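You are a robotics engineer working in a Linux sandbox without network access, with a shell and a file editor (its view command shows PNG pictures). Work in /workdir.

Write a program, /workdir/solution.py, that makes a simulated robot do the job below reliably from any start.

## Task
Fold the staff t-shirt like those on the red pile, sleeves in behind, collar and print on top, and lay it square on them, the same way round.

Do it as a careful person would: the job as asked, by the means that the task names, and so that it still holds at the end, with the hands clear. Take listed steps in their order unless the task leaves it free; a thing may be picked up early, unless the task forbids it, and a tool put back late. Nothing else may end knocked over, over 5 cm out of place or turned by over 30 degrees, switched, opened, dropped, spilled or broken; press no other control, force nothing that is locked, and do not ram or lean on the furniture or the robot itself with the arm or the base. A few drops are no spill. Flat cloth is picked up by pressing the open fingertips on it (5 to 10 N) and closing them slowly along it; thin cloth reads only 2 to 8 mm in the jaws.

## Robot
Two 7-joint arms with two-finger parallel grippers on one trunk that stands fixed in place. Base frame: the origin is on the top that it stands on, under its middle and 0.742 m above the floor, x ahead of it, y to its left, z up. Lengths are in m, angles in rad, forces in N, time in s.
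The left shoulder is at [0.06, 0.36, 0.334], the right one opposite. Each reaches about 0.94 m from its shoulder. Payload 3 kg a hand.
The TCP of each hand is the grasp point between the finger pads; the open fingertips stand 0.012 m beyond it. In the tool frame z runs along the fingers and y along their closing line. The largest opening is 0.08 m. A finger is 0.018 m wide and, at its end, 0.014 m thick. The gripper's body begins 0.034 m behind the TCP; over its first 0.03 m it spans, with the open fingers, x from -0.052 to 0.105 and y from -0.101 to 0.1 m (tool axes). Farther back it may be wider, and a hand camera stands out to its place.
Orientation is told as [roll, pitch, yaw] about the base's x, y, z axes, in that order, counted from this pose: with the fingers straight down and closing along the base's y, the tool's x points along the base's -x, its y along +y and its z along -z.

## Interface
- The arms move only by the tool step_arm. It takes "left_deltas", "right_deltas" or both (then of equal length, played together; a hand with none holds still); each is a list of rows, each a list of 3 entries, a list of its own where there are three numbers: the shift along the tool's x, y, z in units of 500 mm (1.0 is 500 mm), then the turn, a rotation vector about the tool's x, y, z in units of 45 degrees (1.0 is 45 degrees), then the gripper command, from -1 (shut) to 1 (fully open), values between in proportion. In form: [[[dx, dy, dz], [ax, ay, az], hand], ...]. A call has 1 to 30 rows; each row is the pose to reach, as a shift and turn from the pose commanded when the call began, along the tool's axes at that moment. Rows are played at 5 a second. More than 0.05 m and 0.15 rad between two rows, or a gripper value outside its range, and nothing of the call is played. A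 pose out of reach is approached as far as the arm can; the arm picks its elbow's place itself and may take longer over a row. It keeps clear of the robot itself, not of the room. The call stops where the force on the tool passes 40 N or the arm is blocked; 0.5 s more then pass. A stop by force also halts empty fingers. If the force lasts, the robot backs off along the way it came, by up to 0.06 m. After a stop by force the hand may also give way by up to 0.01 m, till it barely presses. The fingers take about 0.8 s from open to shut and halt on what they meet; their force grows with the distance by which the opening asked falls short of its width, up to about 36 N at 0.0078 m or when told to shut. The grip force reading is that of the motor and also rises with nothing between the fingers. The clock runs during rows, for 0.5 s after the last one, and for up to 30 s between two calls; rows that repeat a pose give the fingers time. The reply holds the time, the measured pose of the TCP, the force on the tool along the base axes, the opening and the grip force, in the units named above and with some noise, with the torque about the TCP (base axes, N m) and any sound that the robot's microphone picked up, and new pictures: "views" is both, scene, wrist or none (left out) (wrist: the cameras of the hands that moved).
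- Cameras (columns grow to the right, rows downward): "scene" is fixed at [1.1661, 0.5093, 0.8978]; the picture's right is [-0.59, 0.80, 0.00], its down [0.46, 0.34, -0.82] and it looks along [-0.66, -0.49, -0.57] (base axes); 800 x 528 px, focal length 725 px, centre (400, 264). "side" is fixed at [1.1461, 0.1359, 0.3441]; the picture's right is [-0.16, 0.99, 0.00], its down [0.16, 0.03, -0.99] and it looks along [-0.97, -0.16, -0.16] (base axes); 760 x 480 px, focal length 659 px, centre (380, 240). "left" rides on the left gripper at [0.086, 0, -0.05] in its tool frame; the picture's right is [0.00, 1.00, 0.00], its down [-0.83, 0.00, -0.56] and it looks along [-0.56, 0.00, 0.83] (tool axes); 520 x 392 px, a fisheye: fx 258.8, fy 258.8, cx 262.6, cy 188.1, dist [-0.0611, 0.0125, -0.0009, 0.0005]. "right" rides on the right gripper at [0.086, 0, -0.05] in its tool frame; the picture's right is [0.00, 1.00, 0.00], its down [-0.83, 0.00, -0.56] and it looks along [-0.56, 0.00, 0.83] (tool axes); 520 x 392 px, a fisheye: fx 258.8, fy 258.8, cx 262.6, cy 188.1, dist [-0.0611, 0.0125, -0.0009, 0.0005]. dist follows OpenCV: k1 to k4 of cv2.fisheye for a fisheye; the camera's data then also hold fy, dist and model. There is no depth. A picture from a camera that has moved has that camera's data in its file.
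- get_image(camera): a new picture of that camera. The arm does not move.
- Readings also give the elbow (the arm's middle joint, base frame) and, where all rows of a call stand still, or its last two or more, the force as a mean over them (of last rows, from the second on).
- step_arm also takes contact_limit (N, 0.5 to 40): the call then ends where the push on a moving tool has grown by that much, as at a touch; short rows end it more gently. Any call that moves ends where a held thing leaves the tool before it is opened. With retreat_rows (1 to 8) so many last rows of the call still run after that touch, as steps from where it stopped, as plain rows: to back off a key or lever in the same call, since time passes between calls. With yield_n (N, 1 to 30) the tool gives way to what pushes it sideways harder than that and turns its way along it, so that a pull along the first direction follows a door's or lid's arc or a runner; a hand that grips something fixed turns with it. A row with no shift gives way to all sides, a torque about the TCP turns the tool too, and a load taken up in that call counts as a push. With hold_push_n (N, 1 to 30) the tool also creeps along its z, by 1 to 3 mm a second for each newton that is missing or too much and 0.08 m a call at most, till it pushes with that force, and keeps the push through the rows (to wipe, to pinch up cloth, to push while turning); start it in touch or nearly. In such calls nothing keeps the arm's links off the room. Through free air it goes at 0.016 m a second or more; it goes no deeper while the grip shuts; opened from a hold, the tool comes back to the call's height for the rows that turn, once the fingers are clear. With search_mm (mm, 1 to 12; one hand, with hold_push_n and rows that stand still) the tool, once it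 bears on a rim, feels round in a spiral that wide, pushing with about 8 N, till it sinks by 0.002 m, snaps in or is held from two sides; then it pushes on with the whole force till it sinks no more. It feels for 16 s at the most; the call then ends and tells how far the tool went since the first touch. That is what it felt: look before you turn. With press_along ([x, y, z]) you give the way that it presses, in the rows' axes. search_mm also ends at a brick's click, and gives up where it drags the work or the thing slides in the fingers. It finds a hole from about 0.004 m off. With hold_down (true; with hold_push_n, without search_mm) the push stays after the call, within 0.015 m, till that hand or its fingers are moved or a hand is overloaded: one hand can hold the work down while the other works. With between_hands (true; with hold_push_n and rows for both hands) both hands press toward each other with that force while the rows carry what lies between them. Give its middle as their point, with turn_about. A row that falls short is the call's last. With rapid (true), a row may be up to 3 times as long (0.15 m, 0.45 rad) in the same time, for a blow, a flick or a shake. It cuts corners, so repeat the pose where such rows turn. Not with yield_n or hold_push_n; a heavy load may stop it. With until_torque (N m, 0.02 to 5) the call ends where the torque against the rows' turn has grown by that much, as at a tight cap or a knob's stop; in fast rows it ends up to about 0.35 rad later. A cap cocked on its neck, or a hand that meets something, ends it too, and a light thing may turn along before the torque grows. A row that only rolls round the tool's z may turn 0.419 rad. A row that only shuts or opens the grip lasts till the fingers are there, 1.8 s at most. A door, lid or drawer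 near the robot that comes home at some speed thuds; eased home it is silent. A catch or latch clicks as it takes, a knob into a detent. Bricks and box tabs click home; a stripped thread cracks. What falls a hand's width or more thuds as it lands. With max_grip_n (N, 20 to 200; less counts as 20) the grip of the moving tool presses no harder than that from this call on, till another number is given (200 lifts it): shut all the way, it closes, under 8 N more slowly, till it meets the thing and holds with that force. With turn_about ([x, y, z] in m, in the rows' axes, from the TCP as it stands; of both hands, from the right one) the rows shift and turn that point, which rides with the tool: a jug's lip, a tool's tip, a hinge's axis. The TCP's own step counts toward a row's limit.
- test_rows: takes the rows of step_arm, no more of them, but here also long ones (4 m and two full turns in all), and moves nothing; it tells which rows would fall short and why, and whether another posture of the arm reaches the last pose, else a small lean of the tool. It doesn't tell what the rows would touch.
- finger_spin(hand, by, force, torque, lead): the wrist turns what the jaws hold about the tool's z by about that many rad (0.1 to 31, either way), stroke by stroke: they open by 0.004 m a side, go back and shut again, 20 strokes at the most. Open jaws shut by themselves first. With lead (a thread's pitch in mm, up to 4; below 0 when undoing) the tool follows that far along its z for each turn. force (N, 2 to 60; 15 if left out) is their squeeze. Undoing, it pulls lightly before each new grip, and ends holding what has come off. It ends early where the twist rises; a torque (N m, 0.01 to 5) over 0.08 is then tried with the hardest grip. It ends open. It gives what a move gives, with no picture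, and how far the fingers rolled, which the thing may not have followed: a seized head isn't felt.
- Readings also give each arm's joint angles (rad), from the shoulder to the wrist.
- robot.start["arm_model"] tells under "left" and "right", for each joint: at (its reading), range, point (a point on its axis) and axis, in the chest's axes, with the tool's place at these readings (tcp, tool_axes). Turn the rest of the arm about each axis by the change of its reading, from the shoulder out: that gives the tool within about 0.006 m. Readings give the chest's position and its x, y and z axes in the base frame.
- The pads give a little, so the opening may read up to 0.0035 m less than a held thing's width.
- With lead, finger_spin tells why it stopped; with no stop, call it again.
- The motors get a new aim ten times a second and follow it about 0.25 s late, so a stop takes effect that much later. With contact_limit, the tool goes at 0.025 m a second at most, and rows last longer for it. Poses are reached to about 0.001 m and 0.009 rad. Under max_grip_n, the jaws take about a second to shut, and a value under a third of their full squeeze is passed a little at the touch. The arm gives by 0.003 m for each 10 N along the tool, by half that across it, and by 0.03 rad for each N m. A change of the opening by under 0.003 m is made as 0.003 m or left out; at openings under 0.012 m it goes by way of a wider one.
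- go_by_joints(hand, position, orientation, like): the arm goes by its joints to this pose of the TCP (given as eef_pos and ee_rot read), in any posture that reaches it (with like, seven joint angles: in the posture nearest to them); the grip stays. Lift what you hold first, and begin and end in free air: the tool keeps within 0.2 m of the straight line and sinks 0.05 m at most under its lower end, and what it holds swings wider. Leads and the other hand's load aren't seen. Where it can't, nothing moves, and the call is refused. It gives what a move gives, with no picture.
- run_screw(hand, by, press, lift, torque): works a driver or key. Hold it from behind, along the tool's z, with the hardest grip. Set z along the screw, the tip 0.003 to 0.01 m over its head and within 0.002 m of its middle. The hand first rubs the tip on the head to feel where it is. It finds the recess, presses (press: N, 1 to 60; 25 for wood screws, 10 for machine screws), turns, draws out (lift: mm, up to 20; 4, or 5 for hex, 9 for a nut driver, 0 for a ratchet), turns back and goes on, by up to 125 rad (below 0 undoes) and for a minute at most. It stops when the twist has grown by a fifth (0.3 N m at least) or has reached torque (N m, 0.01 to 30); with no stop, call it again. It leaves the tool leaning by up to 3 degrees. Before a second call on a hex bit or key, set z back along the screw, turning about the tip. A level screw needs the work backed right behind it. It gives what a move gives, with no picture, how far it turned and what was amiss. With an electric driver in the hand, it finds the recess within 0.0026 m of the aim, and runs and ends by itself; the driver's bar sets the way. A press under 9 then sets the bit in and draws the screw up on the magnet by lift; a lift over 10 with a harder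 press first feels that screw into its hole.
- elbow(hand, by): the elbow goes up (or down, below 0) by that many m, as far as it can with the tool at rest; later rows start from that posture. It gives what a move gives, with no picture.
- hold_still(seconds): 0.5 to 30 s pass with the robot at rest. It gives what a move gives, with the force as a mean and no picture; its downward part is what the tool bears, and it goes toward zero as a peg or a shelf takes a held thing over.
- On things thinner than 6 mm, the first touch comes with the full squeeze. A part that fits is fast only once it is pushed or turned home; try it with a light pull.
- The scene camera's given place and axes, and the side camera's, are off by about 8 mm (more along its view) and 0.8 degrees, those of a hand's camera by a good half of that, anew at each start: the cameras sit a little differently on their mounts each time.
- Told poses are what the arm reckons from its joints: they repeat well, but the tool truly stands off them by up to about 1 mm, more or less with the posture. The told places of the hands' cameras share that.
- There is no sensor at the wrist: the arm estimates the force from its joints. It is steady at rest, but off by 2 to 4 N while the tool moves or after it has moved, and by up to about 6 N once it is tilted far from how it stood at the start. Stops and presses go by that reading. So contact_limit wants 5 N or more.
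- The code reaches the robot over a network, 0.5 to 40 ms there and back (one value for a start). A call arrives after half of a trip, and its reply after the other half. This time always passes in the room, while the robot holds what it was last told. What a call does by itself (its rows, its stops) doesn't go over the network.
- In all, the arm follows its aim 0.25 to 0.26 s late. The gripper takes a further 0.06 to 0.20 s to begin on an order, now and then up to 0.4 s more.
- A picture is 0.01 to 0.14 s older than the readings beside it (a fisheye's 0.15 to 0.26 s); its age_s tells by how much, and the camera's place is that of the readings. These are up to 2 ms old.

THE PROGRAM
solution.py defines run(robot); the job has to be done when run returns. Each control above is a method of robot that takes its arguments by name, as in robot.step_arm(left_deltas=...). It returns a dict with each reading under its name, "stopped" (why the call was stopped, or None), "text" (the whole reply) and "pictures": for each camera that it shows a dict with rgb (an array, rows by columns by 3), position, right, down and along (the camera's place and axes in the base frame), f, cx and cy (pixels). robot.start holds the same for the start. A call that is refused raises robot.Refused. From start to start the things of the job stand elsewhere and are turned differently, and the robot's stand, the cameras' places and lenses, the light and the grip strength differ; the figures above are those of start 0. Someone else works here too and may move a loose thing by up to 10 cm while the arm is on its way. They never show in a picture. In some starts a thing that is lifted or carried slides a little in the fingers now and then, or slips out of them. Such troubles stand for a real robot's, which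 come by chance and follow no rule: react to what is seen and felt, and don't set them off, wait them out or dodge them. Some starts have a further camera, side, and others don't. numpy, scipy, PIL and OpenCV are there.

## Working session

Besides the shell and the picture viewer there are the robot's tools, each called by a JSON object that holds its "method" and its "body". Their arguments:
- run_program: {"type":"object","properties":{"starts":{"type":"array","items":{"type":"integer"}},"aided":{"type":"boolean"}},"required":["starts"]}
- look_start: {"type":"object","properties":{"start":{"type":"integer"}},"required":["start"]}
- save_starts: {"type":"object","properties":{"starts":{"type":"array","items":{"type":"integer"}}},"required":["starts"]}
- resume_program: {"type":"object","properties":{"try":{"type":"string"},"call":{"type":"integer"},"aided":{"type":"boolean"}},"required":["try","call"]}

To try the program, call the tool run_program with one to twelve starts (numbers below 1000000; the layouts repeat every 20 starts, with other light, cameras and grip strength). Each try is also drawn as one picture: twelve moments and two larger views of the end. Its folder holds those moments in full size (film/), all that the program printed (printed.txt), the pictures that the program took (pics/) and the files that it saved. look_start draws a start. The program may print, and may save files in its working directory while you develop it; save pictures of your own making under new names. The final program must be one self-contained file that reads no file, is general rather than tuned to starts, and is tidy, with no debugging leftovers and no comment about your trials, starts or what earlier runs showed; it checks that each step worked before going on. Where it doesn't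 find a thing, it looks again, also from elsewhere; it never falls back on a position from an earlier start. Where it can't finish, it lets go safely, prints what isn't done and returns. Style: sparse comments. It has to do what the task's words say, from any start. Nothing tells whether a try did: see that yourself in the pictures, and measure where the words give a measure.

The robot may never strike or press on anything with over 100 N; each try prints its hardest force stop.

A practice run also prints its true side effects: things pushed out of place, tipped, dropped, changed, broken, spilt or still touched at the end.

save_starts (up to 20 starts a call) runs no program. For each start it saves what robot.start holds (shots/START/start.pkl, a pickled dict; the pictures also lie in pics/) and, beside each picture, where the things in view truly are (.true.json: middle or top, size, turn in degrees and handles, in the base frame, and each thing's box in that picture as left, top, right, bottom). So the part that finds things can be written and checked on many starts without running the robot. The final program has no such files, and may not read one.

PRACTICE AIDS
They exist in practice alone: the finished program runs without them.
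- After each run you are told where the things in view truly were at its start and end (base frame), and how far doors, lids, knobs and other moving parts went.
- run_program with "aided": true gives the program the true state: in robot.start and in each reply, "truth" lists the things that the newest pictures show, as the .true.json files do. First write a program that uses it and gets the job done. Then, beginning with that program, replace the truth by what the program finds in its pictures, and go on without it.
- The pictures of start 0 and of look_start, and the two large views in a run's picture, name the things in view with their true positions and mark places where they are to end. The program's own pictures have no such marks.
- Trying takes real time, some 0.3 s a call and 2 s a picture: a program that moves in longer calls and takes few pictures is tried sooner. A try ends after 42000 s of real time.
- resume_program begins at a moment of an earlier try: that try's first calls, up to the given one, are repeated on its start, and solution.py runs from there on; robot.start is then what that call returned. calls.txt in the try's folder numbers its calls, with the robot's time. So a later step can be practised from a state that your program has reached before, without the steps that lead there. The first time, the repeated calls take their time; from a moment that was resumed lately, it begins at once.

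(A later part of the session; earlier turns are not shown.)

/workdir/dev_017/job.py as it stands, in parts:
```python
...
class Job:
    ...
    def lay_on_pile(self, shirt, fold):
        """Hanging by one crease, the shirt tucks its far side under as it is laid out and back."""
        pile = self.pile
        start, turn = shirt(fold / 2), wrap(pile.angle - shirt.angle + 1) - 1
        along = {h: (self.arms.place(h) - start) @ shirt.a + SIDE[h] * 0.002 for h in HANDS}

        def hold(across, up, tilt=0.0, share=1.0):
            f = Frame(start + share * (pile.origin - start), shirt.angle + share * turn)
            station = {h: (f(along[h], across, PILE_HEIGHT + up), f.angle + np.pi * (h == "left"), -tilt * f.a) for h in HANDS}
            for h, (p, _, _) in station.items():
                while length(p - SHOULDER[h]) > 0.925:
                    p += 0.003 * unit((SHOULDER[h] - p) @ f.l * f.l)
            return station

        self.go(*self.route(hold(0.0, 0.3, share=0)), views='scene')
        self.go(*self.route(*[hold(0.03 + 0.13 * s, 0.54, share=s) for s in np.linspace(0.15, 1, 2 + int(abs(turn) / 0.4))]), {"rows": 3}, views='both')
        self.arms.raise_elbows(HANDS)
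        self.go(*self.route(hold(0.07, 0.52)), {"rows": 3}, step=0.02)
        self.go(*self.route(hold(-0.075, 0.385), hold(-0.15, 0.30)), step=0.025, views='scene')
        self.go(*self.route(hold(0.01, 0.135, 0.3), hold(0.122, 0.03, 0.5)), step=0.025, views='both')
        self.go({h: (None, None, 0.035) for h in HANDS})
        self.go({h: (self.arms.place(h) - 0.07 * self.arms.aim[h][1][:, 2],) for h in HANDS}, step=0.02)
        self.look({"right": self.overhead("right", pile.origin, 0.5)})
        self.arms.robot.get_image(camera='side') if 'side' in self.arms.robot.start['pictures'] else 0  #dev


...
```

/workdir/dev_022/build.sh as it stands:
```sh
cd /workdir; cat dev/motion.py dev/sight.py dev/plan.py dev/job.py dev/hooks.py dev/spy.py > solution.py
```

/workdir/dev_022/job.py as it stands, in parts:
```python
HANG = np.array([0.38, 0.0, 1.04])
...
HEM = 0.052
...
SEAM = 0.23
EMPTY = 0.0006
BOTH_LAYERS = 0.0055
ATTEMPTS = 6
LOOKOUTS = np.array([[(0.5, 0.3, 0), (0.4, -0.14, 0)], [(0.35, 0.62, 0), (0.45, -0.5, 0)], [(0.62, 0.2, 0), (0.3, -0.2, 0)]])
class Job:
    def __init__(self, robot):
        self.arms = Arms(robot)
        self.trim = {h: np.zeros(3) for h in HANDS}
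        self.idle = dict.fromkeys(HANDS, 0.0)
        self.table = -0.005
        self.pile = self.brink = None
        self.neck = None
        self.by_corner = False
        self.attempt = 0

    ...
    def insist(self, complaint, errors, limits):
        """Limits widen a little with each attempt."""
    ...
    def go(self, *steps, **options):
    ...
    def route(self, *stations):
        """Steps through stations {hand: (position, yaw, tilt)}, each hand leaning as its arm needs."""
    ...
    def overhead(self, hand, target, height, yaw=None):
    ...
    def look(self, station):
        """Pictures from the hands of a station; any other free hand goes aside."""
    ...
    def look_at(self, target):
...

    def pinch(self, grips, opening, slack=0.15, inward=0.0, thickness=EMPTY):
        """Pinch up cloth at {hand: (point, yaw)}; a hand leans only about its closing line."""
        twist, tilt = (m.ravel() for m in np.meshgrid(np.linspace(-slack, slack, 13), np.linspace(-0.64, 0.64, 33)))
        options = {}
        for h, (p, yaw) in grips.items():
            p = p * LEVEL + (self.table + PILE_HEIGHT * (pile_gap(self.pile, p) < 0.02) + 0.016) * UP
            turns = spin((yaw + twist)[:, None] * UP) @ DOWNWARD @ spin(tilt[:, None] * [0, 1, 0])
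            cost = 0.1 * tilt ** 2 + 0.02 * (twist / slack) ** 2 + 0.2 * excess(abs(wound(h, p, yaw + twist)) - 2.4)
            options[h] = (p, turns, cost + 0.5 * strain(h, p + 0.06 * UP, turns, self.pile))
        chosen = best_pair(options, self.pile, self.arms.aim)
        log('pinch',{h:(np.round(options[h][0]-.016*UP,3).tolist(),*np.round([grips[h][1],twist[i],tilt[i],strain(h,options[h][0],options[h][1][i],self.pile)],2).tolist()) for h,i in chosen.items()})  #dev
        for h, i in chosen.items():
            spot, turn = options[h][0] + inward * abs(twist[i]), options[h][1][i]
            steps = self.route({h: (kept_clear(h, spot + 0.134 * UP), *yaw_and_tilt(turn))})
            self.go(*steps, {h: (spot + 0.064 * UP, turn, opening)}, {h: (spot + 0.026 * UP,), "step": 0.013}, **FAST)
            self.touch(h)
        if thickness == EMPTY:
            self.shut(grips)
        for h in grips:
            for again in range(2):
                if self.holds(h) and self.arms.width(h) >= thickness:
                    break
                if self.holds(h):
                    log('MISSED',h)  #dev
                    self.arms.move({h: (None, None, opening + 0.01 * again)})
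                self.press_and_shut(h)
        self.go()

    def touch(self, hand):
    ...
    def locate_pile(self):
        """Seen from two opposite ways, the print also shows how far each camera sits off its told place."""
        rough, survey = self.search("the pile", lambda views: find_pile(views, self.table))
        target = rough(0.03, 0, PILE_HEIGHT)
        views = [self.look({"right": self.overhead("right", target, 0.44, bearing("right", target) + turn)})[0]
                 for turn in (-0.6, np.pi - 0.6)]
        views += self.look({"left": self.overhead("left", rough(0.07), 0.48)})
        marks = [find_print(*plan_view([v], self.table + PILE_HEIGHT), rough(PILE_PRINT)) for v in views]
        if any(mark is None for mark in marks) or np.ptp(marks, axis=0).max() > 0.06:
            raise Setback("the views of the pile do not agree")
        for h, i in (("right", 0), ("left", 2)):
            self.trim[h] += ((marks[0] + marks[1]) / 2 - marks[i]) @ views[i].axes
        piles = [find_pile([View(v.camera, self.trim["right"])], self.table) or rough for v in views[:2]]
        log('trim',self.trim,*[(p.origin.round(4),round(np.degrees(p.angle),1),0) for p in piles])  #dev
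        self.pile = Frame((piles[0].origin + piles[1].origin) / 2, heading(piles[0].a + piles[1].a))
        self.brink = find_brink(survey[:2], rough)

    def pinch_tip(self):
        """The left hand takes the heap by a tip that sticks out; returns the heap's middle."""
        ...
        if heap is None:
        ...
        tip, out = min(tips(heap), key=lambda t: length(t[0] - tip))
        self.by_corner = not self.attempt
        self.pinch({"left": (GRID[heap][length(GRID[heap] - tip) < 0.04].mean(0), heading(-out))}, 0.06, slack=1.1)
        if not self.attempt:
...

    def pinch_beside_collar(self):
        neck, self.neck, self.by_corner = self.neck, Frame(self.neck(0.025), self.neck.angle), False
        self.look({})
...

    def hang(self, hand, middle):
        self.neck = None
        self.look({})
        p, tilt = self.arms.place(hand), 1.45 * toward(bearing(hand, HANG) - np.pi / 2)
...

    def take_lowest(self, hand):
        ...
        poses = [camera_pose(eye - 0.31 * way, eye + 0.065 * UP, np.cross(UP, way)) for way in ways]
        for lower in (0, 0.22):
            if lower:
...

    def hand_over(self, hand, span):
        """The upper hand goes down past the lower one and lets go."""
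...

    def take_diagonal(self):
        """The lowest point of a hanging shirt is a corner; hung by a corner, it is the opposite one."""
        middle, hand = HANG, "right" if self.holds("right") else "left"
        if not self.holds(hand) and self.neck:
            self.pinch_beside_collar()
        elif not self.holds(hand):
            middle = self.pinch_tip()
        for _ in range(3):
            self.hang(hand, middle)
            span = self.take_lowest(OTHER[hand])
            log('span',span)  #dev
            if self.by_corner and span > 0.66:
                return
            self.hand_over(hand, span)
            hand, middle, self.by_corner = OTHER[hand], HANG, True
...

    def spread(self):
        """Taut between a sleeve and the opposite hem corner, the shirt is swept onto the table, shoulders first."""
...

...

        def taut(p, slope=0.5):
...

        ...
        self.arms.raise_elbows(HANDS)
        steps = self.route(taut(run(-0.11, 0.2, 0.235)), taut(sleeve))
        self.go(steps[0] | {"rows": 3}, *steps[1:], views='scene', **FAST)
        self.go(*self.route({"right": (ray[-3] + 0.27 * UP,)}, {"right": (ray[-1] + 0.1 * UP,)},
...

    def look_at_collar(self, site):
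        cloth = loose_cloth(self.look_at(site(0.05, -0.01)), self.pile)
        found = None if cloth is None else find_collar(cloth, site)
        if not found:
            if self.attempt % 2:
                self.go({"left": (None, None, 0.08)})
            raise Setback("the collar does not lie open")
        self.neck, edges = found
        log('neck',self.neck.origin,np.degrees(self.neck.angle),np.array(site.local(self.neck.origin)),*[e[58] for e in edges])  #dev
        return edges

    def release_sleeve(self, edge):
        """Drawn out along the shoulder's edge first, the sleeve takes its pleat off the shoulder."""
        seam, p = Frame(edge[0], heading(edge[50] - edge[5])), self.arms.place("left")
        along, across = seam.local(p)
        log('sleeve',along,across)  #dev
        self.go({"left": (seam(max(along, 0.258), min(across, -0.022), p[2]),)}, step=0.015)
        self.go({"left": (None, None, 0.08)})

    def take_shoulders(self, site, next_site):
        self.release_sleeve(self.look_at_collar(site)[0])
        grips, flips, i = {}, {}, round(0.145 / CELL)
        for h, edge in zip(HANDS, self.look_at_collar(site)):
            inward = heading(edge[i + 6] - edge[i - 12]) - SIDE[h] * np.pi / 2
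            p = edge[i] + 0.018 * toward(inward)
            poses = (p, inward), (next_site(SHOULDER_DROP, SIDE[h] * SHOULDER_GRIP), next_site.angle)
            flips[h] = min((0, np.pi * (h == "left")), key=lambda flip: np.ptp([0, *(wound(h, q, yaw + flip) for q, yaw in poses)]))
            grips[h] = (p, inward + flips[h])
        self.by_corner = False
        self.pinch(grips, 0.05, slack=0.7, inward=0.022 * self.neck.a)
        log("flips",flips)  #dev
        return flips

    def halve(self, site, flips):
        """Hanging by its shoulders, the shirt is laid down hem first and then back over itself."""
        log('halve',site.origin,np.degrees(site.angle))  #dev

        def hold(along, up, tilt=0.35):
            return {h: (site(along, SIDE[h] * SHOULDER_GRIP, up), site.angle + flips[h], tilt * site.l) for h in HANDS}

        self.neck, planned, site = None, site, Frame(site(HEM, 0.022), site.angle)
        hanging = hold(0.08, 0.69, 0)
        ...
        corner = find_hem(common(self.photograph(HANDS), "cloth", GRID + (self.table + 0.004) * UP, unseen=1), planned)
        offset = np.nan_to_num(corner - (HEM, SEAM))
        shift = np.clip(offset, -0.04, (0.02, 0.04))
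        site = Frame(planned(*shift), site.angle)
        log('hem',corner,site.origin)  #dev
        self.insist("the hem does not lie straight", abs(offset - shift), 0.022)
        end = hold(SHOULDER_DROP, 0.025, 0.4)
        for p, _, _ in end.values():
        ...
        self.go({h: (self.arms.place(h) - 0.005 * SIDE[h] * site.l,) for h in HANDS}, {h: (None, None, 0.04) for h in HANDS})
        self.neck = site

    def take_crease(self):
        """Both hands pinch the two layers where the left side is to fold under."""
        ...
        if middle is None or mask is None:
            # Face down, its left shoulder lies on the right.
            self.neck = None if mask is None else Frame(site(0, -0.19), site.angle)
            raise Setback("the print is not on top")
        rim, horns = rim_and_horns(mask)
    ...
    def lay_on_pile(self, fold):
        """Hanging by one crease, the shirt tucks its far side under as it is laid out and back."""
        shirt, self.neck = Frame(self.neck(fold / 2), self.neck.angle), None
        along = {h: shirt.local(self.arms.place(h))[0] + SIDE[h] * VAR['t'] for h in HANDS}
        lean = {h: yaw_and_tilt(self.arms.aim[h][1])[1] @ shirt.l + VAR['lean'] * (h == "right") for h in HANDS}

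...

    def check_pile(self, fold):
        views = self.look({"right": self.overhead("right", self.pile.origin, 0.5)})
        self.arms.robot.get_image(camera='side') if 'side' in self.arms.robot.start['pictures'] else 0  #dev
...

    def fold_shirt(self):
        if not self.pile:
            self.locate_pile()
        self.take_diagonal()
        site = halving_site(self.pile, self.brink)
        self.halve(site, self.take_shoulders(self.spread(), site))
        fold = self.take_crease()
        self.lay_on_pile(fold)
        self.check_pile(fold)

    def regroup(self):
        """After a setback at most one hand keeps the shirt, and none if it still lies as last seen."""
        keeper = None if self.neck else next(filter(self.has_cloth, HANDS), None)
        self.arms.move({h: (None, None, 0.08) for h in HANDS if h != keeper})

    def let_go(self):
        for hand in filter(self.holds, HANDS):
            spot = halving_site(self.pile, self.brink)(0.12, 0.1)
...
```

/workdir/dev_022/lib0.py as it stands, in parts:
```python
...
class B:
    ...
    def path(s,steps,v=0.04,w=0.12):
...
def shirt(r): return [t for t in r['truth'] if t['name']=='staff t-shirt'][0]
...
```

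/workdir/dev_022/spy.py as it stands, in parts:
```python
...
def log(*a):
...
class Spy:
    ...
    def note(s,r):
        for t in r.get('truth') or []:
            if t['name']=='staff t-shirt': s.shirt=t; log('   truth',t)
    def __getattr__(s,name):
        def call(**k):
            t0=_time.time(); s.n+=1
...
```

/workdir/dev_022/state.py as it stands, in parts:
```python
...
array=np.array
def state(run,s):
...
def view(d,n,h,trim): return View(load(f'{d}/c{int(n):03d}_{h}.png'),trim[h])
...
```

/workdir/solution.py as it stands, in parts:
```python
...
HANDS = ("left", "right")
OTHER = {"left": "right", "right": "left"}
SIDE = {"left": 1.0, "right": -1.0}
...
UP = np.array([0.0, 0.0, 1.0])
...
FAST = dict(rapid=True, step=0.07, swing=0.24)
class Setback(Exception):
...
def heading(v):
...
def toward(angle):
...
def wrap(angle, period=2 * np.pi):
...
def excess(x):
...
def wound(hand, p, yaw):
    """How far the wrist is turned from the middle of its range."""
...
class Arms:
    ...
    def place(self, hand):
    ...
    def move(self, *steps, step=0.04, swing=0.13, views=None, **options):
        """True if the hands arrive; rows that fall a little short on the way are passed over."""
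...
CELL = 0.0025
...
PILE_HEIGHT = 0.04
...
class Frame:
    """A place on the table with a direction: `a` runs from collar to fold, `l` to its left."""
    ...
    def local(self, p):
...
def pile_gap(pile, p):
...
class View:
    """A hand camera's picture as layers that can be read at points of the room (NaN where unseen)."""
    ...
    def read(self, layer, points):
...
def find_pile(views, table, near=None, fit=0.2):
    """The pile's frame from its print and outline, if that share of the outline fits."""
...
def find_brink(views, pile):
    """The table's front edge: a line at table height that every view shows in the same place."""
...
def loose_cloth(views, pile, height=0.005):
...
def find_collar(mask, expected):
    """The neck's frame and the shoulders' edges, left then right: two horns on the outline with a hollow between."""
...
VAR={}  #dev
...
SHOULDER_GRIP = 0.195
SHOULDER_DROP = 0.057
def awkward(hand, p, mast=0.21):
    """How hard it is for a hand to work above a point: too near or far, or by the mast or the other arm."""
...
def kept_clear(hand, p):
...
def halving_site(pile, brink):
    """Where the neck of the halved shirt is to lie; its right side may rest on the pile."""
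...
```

View /workdir/v/a.jpg

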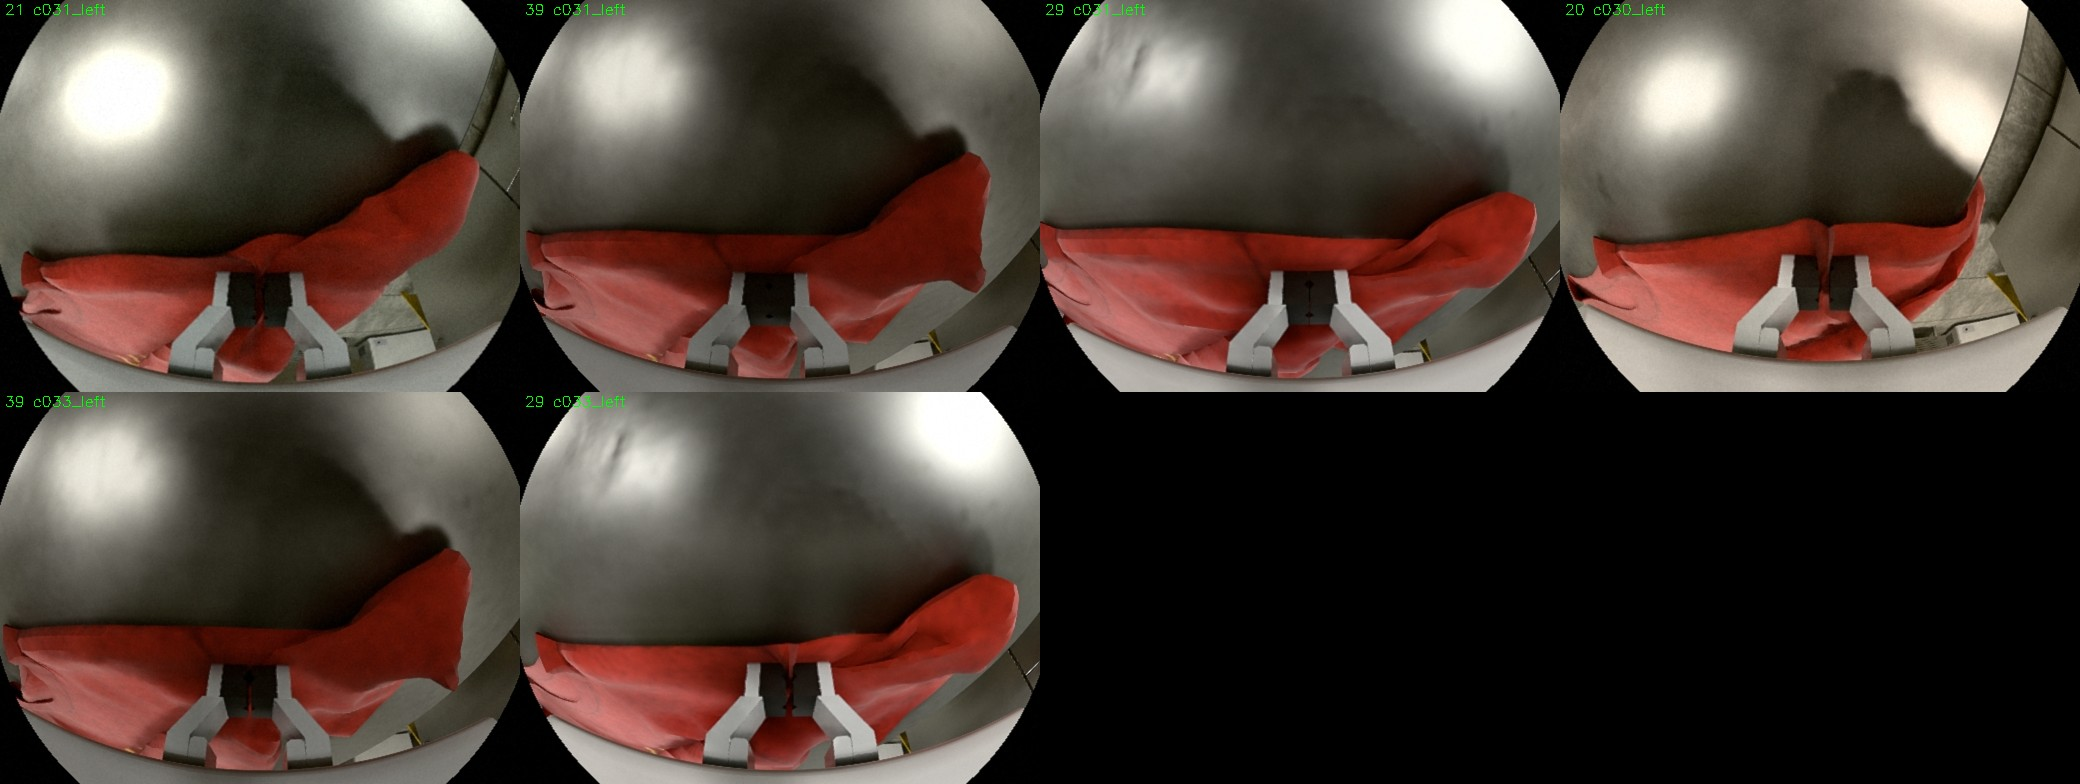

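```bash
cd /workdir && python3 - <<'E'
s=open('dev/job.py').read()
def rep(a,b,n=1):
    global s
    assert s.count(a)>=1,a
    s=s.replace(a,b) if n==0 else s.replace(a,b,n)
def between(a,b,new):
    global s
    i=s.index(a); j=s.index(b,i); s=s[:i]+new+s[j:]
rep("ATTEMPTS = 6","ATTEMPTS = 8")
rep("""        self.neck = None
        self.by_corner = False
""","""        self.spread_on = self.folded = None
""")
# pile + brink
between("        piles = [find_pile([View(v.camera","    def pinch_tip",'''        views = [View(v.camera, self.trim[h]) for v, h in zip(views + survey, ("right", "right", "left", *HANDS))]
        piles = [find_pile([v], self.table) or rough for v in views[:2]]
        log('trim',self.trim,*[(p.origin.round(4),round(np.degrees(p.angle),1),0) for p in piles])  #dev
        self.pile = Frame((piles[0].origin + piles[1].origin) / 2, heading(piles[0].a + piles[1].a))
        self.brink = find_brink(views, self.pile)

''')
rep("        self.by_corner = not self.attempt\n","")
between("    def pinch_beside_collar","    def hang",'''    def pinch_chest(self):
        """Hung by the right of its chest, a folded shirt has the left sleeve's corner lowest."""
        shirt, self.folded = self.folded, None
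        spots = shirt(0.23, np.linspace(-0.1, -0.04, 13))
        gap = pile_gap(self.pile, spots)
        spot = spots[excess(0.07 - np.maximum(gap, -2.5 * gap)).argmin()]
        self.look({})
        yaw = min((shirt.angle + np.pi / 2, shirt.angle - np.pi / 2), key=lambda yaw: abs(wound("right", spot, yaw) - 0.6))
        self.pinch({"right": (spot, yaw)}, 0.064, thickness=BOTH_LAYERS)
        return spot

''')
rep("""    def hang(self, hand, middle):
        self.neck = None
""","""    def hang(self, hand, middle):
""")
rep("for lower in (0, 0.22):","for lower in (0, 0.2, 0.4):")
between("    def take_diagonal","    def spread",'''    def take_diagonal(self):
        """The lowest point of a hanging shirt is a corner; hung by a sleeve, it is the opposite hem corner."""
        middle = HANG if any(map(self.holds, HANDS)) else self.pinch_chest() if self.folded else self.pinch_tip()
        for _ in range(3):
            hand = next(filter(self.holds, HANDS))
            self.hang(hand, middle)
            span, middle = self.take_lowest(OTHER[hand]), HANG
            log('span',span)  #dev
            if span > 0.66:
                return
            self.hand_over(hand, span)
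        raise Setback("the shirt does not hang free")

''')
rep("""        steps = self.route(taut(run(-0.11, 0.2, 0.235)), taut(sleeve))
""","""        steps = self.route(*[taut(run(*q)) for q in VAR['sweep']], taut(sleeve))
""")
between("    def look_at_collar","    def halve",'''    def look_at_collar(self, site):
        cloth = loose_cloth(self.look_at(site(0.05, -0.01)), self.pile)
        found = None if cloth is None else find_collar(cloth, site)
        if found: log('neck',found[0].origin,np.degrees(found[0].angle),np.array(site.local(found[0].origin)),*[e[58] for e in found[1]])  #dev
        return found or (None, None)

    def release_sleeve(self, site):
        """The sleeve is kept for another sweep unless both shoulders lie open."""
        neck, edges = self.look_at_collar(site)
        p = self.arms.place("left")
        if not neck or neck.local(p)[1] < 0.235:
            if neck or self.attempt % 2:
                self.go({"left": (kept_clear("left", p - 0.12 * self.brink.a + 0.03 * UP),)}, {"left": (None, None, 0.08)})
            raise Setback("the shirt did not spread out")
        slope = wrap(heading(edges[1][45] - edges[1][8]) - neck.angle + np.pi / 2)
        log('slope',slope)  #dev
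        if slope < 0.27 and self.attempt < 4:
            raise Setback("a shoulder is tucked under")
        seam = Frame(edges[0][0], heading(edges[0][50] - edges[0][5]))
        along, across = seam.local(p)
        log('sleeve',along,across,neck.local(p)[1])  #dev
        self.go({"left": (seam(max(along, VAR['out']), min(across, -0.022), p[2]),)}, step=0.015)
        if VAR['flick']:
            p = self.arms.place("left") - 0.016 * UP
            self.go({"left": (p, None, 0.016)}, {"left": (p + 0.08 * toward(site.angle + 0.33),)}, step=0.012)
        self.go({"left": (None, None, 0.08)})

    def take_shoulders(self, site, next_site):
        neck, edges = self.look_at_collar(site)
        if not neck:
            raise Setback("the collar does not lie open")
        grips, flips, i = {}, {}, round(0.145 / CELL)
        for h, edge in zip(HANDS, edges):
            inward = heading(edge[i + 6] - edge[i - 12]) - SIDE[h] * np.pi / 2
            p = edge[i] + 0.018 * toward(inward)
            poses = (p, inward), (next_site(SHOULDER_DROP, SIDE[h] * SHOULDER_GRIP), next_site.angle)
            flips[h] = min((0, np.pi * (h == "left")), key=lambda flip: np.ptp([0, *(wound(h, q, yaw + flip) for q, yaw in poses)]))
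            grips[h] = (p, inward + flips[h])
        self.pinch(grips, 0.05, slack=0.7, inward=0.022 * neck.a, run_up={"left": edges[0][i - 18] - edges[0][i]} if VAR['slide'] else {})
        log("flips",flips)  #dev
        self.spread_on = None
        return flips

''')
rep("inward=0.0, thickness=EMPTY):","inward=0.0, thickness=EMPTY, run_up=()):")
rep("""            spot, turn = options[h][0] + inward * abs(twist[i]), options[h][1][i]
""","""            spot, turn = options[h][0] + inward * abs(twist[i]) + (run_up[h] if h in run_up else 0), options[h][1][i]
""")
rep("""            self.touch(h)
""","""            self.touch(h)
            if h in run_up:
                skim = self.arms.place(h) + 0.004 * UP
                self.go({h: (skim,), "rows": 2}, {h: (skim - run_up[h],)}, step=0.008, views='wrist')
                self.touch(h)
""")
rep("self.neck, planned, site = None, site, Frame(site(HEM, 0.022), site.angle)","planned, site = site, Frame(site(HEM, 0.022), site.angle)")
rep("""        offset = np.nan_to_num(corner - (HEM, SEAM))
        shift = np.clip(offset, -0.04, (0.02, 0.04))
""","""        offset = corner - (HEM, SEAM)
        shift = np.clip(np.nan_to_num(offset), -0.04, (0.02, 0.04))
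""")
rep("""        self.insist("the hem does not lie straight", abs(offset - shift), 0.022)
""","")
rep("""        self.neck = site

""","""        self.folded = site
        self.insist("the hem does not lie straight", abs(np.nan_to_num(offset - shift, nan=0.025)), 0.022)

""")
rep("            # Face down, its left shoulder lies on the right.\n            self.neck = None if mask is None else Frame(site(0, -0.19), site.angle)\n",
    "            # Face down, the right of its chest lies on the left.\n            self.neck = None if mask is None else Frame(site(0, 0.17), site.angle)\n")
rep("self.neck","self.folded",0)
rep("SIDE[h] * VAR['t']","SIDE[h] * 0.002"); rep("VAR['lean']","0.15")
between("    def check_pile","        views = self.look({\"right\": self.overhead(\"right\", self.pile.origin, 0.5)})",'''    def pat_corners(self):
        self.look({})
        for p in self.pile([-0.11, 0.14, 0.14, -0.11], [0.115, 0.115, -0.115, -0.115], PILE_HEIGHT):
            if awkward("right", p) < 0.04:
                yaw = self.pile.angle + np.pi / 2 * (wound("right", p, self.pile.angle) < 0.5)
                self.go(*self.route({"right": (p + 0.1 * UP, yaw)}, {"right": (p + 0.06 * UP, yaw)}), **FAST)
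                self.arms.move({"right": (p + 0.005 * UP, None, 0.05)}, step=0.005, contact_limit=5)
                self.go({"right": (p + 0.1 * UP,)})

    def check_pile(self, fold):
''')
between("    def fold_shirt","    def regroup",'''    def fold_shirt(self):
        if not self.pile:
            self.locate_pile()
        site, self.spread_on = self.spread_on, None
        if not site:
            self.take_diagonal()
            site = self.spread()
            self.release_sleeve(site)
            self.spread_on = site
        next_site = halving_site(self.pile, self.brink)
        self.halve(next_site, self.take_shoulders(site, next_site))
        fold = self.take_crease()
        self.lay_on_pile(fold)
        self.pat_corners()
        self.check_pile(fold)

''')
rep("keeper = None if self.folded else","keeper = None if self.spread_on or self.folded else")
open('dev/job.py','w').write(s)
s=open('dev/spy.py').read()
s=s.replace("            if t['name']=='staff t-shirt': s.shirt=t; log('   truth',t)\n","            if t['name']=='staff t-shirt': s.shirt=t; log('   truth',t)\n            elif t['centre'][2]>.015 and (t['centre'],t['yaw'])!=s.__dict__.get('pile'): s.pile=(t['centre'],t['yaw']); log('   pile',dict(centre=t['centre'],yaw=t['yaw']))\n")
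open('dev/spy.py','w').write(s)
E
cat > dev/resume.py <<'E'
# resume.py run start 'VAR dict' 'code': builds a solution.py that restores the job's state and runs the code
import sys,subprocess; sys.path.insert(0,'/workdir/dev')
from state import *
run,s,var,code=sys.argv[1:5]; d,L,trim,pile=state(run,s)
ns=[int(n) for n in re.findall(r'# (\d+) look/photo',L)[:4]]
b=find_brink([view(d,n,h,trim) for n,h in zip([ns[0]]+ns,('left','right','right','right','left'))],pile)
o,a=re.findall(r'\nspread (\[.*?\]) (\S+)',L)[0]
body=f'''
def run(robot):
    VAR.update({var}); job=Job(robot); A=job.arms
    job.trim={{h:np.array(v) for h,v in { {h:v.tolist() for h,v in trim.items()} }.items()}}
    job.pile=Frame({pile.origin.tolist()},{pile.angle}); job.table=job.pile.origin[2]; job.brink=Frame({b.origin.tolist()},{b.angle})
    r=Frame({o},np.radians({a})); site=Frame(r(.013,.005),r.angle-.33); half=halving_site(job.pile,job.brink)
    {code}
'''
open('/workdir/solution.py','w').write(''.join(open(f'/workdir/dev/{n}.py').read() for n in('motion','sight','plan','job'))+body+open('/workdir/dev/spy.py').read())
E
python3 dev/resume.py 022 39 "out=.24,flick=1,slide=0" "job.attempt=4; job.release_sleeve(site); job.halve(half,job.take_shoulders(site,half))" && python3 -c "import ast;ast.parse(open('/workdir/solution.py').read())"
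```

```text
(no output)
```

{"method": "resume_program", "body": {"try": "022_start39", "call": 22, "aided": true}}

```text
start 39: the program ran to its end; ended at 112 s after 17 calls; force stops 0; side effects: staff shirt is still touched; picture: runs/023_start39/film.png
truly, at the start (base frame, m): staff t-shirt middle [0.495, 0.132, 0.038], its own corners (two of the hem, then the upper outer ends) [[0.491, 0.227, -0.001], [0.514, 0.12, -0.004], [0.373, 0.218, 0.006], [0.558, 0.199, -0.005]], the middle of its top edge [0.458, 0.024, -0.001], 12% lying open; folded staff t-shirt middle [0.357, -0.151, 0.024], turned 90.0 degrees; folded staff t-shirt middle [0.362, -0.145, 0.004], turned 88.0 degrees
truly, at the end (base frame, m): staff t-shirt middle [0.469, 0.133, 0.012], its own corners (two of the hem, then the upper outer ends) [[0.292, -0.048, 0.035], [0.417, 0.382, -0.004], [0.502, 0.387, 0.006], [0.39, -0.087, 0.04]], the middle of its top edge [0.282, 0.168, -0.004], 48% lying open; folded staff t-shirt middle [0.357, -0.151, 0.024], turned 90.0 degrees; folded staff t-shirt middle [0.362, -0.145, 0.004], turned 88.0 degrees
```

```bash
cd /workdir; ls runs | tail -20; grep -v 'truth\|state' runs/023_start39/log.txt | cut -c1-220
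```

```text
017_start5
017_start8
017_start9
018_start17
019_start17
020_start17
021_start17
022_start20
022_start21
022_start24
022_start26
022_start27
022_start29
022_start30
022_start31
022_start34
022_start35
022_start38
022_start39
023_start39
# 1 look/photograph t 64.3 r[0.338, 0.212, 0.389] w0.0795 ['scene', 'right']  
collar 1.6343
neck [0.3356, 0.3219, -0.0059] -27.9845 [-0.0044, 0.0097] [0.4805, 0.4597, 0.0] [0.2336, 0.1385, 0.0]
slope -0.0182
sleeve 0.2266 0.0052 0.2635
# 2 release_sleeve t 65.6 l[0.573, 0.49, 0.034] w0.0053   
# 3 release_sleeve t 68.1 l[0.651, 0.47, 0.018] w0.0163   
# 4 release_sleeve t 69.4 l[0.651, 0.47, 0.018] w0.08   
# 5 look/photograph t 74.4 l[0.421, 0.26, 0.369] w0.08 r[0.357, -0.69, 0.36] w0.0795 ['scene', 'right', 'left']  
# 6 look/raise_elbows t 76.7 r[0.357, -0.69, 0.361] w0.0795   ['right hand out of reach, approached as far as the arm can: row 1']
collar 1.5187
neck [0.3517, 0.3298, -0.0059] -33.3437 [0.0046, 0.0252] [0.5141, 0.4471, 0.0] [0.2336, 0.1533, 0.0]
pinch {'left': ([0.519, 0.43, -0.006], -1.3, 0.0, 0.0, 0.0), 'right': ([0.25, 0.146, -0.006], -0.44, 0.12, 0.0, 0.0)}
# 7 take_shoulders/pinch t 79.2 l[0.519, 0.43, 0.035] w0.05   
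# 8 pinch/touch t 81.4 l[0.519, 0.43, 0.009] w0.05  stopped in row 9 (left hand): the force on the tool changed by as much as was asked; the commanded pose now lies on the row's line, as far along as the tool got 
# 9 take_shoulders/pinch t 86.2 r[0.253, 0.144, 0.036] w0.0495   
   pile {'centre': [0.357, -0.151, 0.024], 'yaw': 90.0}
# 10 pinch/touch t 88.4 r[0.254, 0.145, 0.011] w0.0495  stopped in row 8 (right hand): the force on the tool changed by as much as was asked; the commanded pose now lies on the row's line, as far along as the tool got 
# 11 pinch/shut t 93.9 l[0.519, 0.43, 0.01] w0.0035 r[0.254, 0.144, 0.012] w0.0045 ['scene', 'right', 'left']  
flips {'left': 0, 'right': 0}
halve [0.28, 0.18, -0.0059] -10.0
# 12 halve t 97.3 l[0.447, 0.37, 0.684] w0.0035 r[0.381, -0.012, 0.684] w0.004   
# 13 halve t 99.6 l[0.339, 0.389, 0.665] w0.0035 r[0.274, 0.008, 0.665] w0.004 ['scene']  
# 14 halve t 103.2 l[0.606, 0.343, 0.436] w0.0035 r[0.539, -0.04, 0.434] w0.004   
# 15 halve/photograph t 104.0 l[0.605, 0.343, 0.435] w0.0035 r[0.539, -0.04, 0.434] w0.004 ['scene', 'right', 'left']  
hem [0.082, 0.222] [0.2983, 0.1686, -0.0059]
# 16 halve t 110.7 l[0.388, 0.35, 0.02] w0.0035 r[0.32, -0.033, 0.066] w0.004 ['scene']  
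# 17 halve t 112.4 l[0.387, 0.346, 0.019] w0.0395 r[0.321, -0.028, 0.067] w0.04   
insist the hem does not lie straight [0.01, 0.0] 0.022
```

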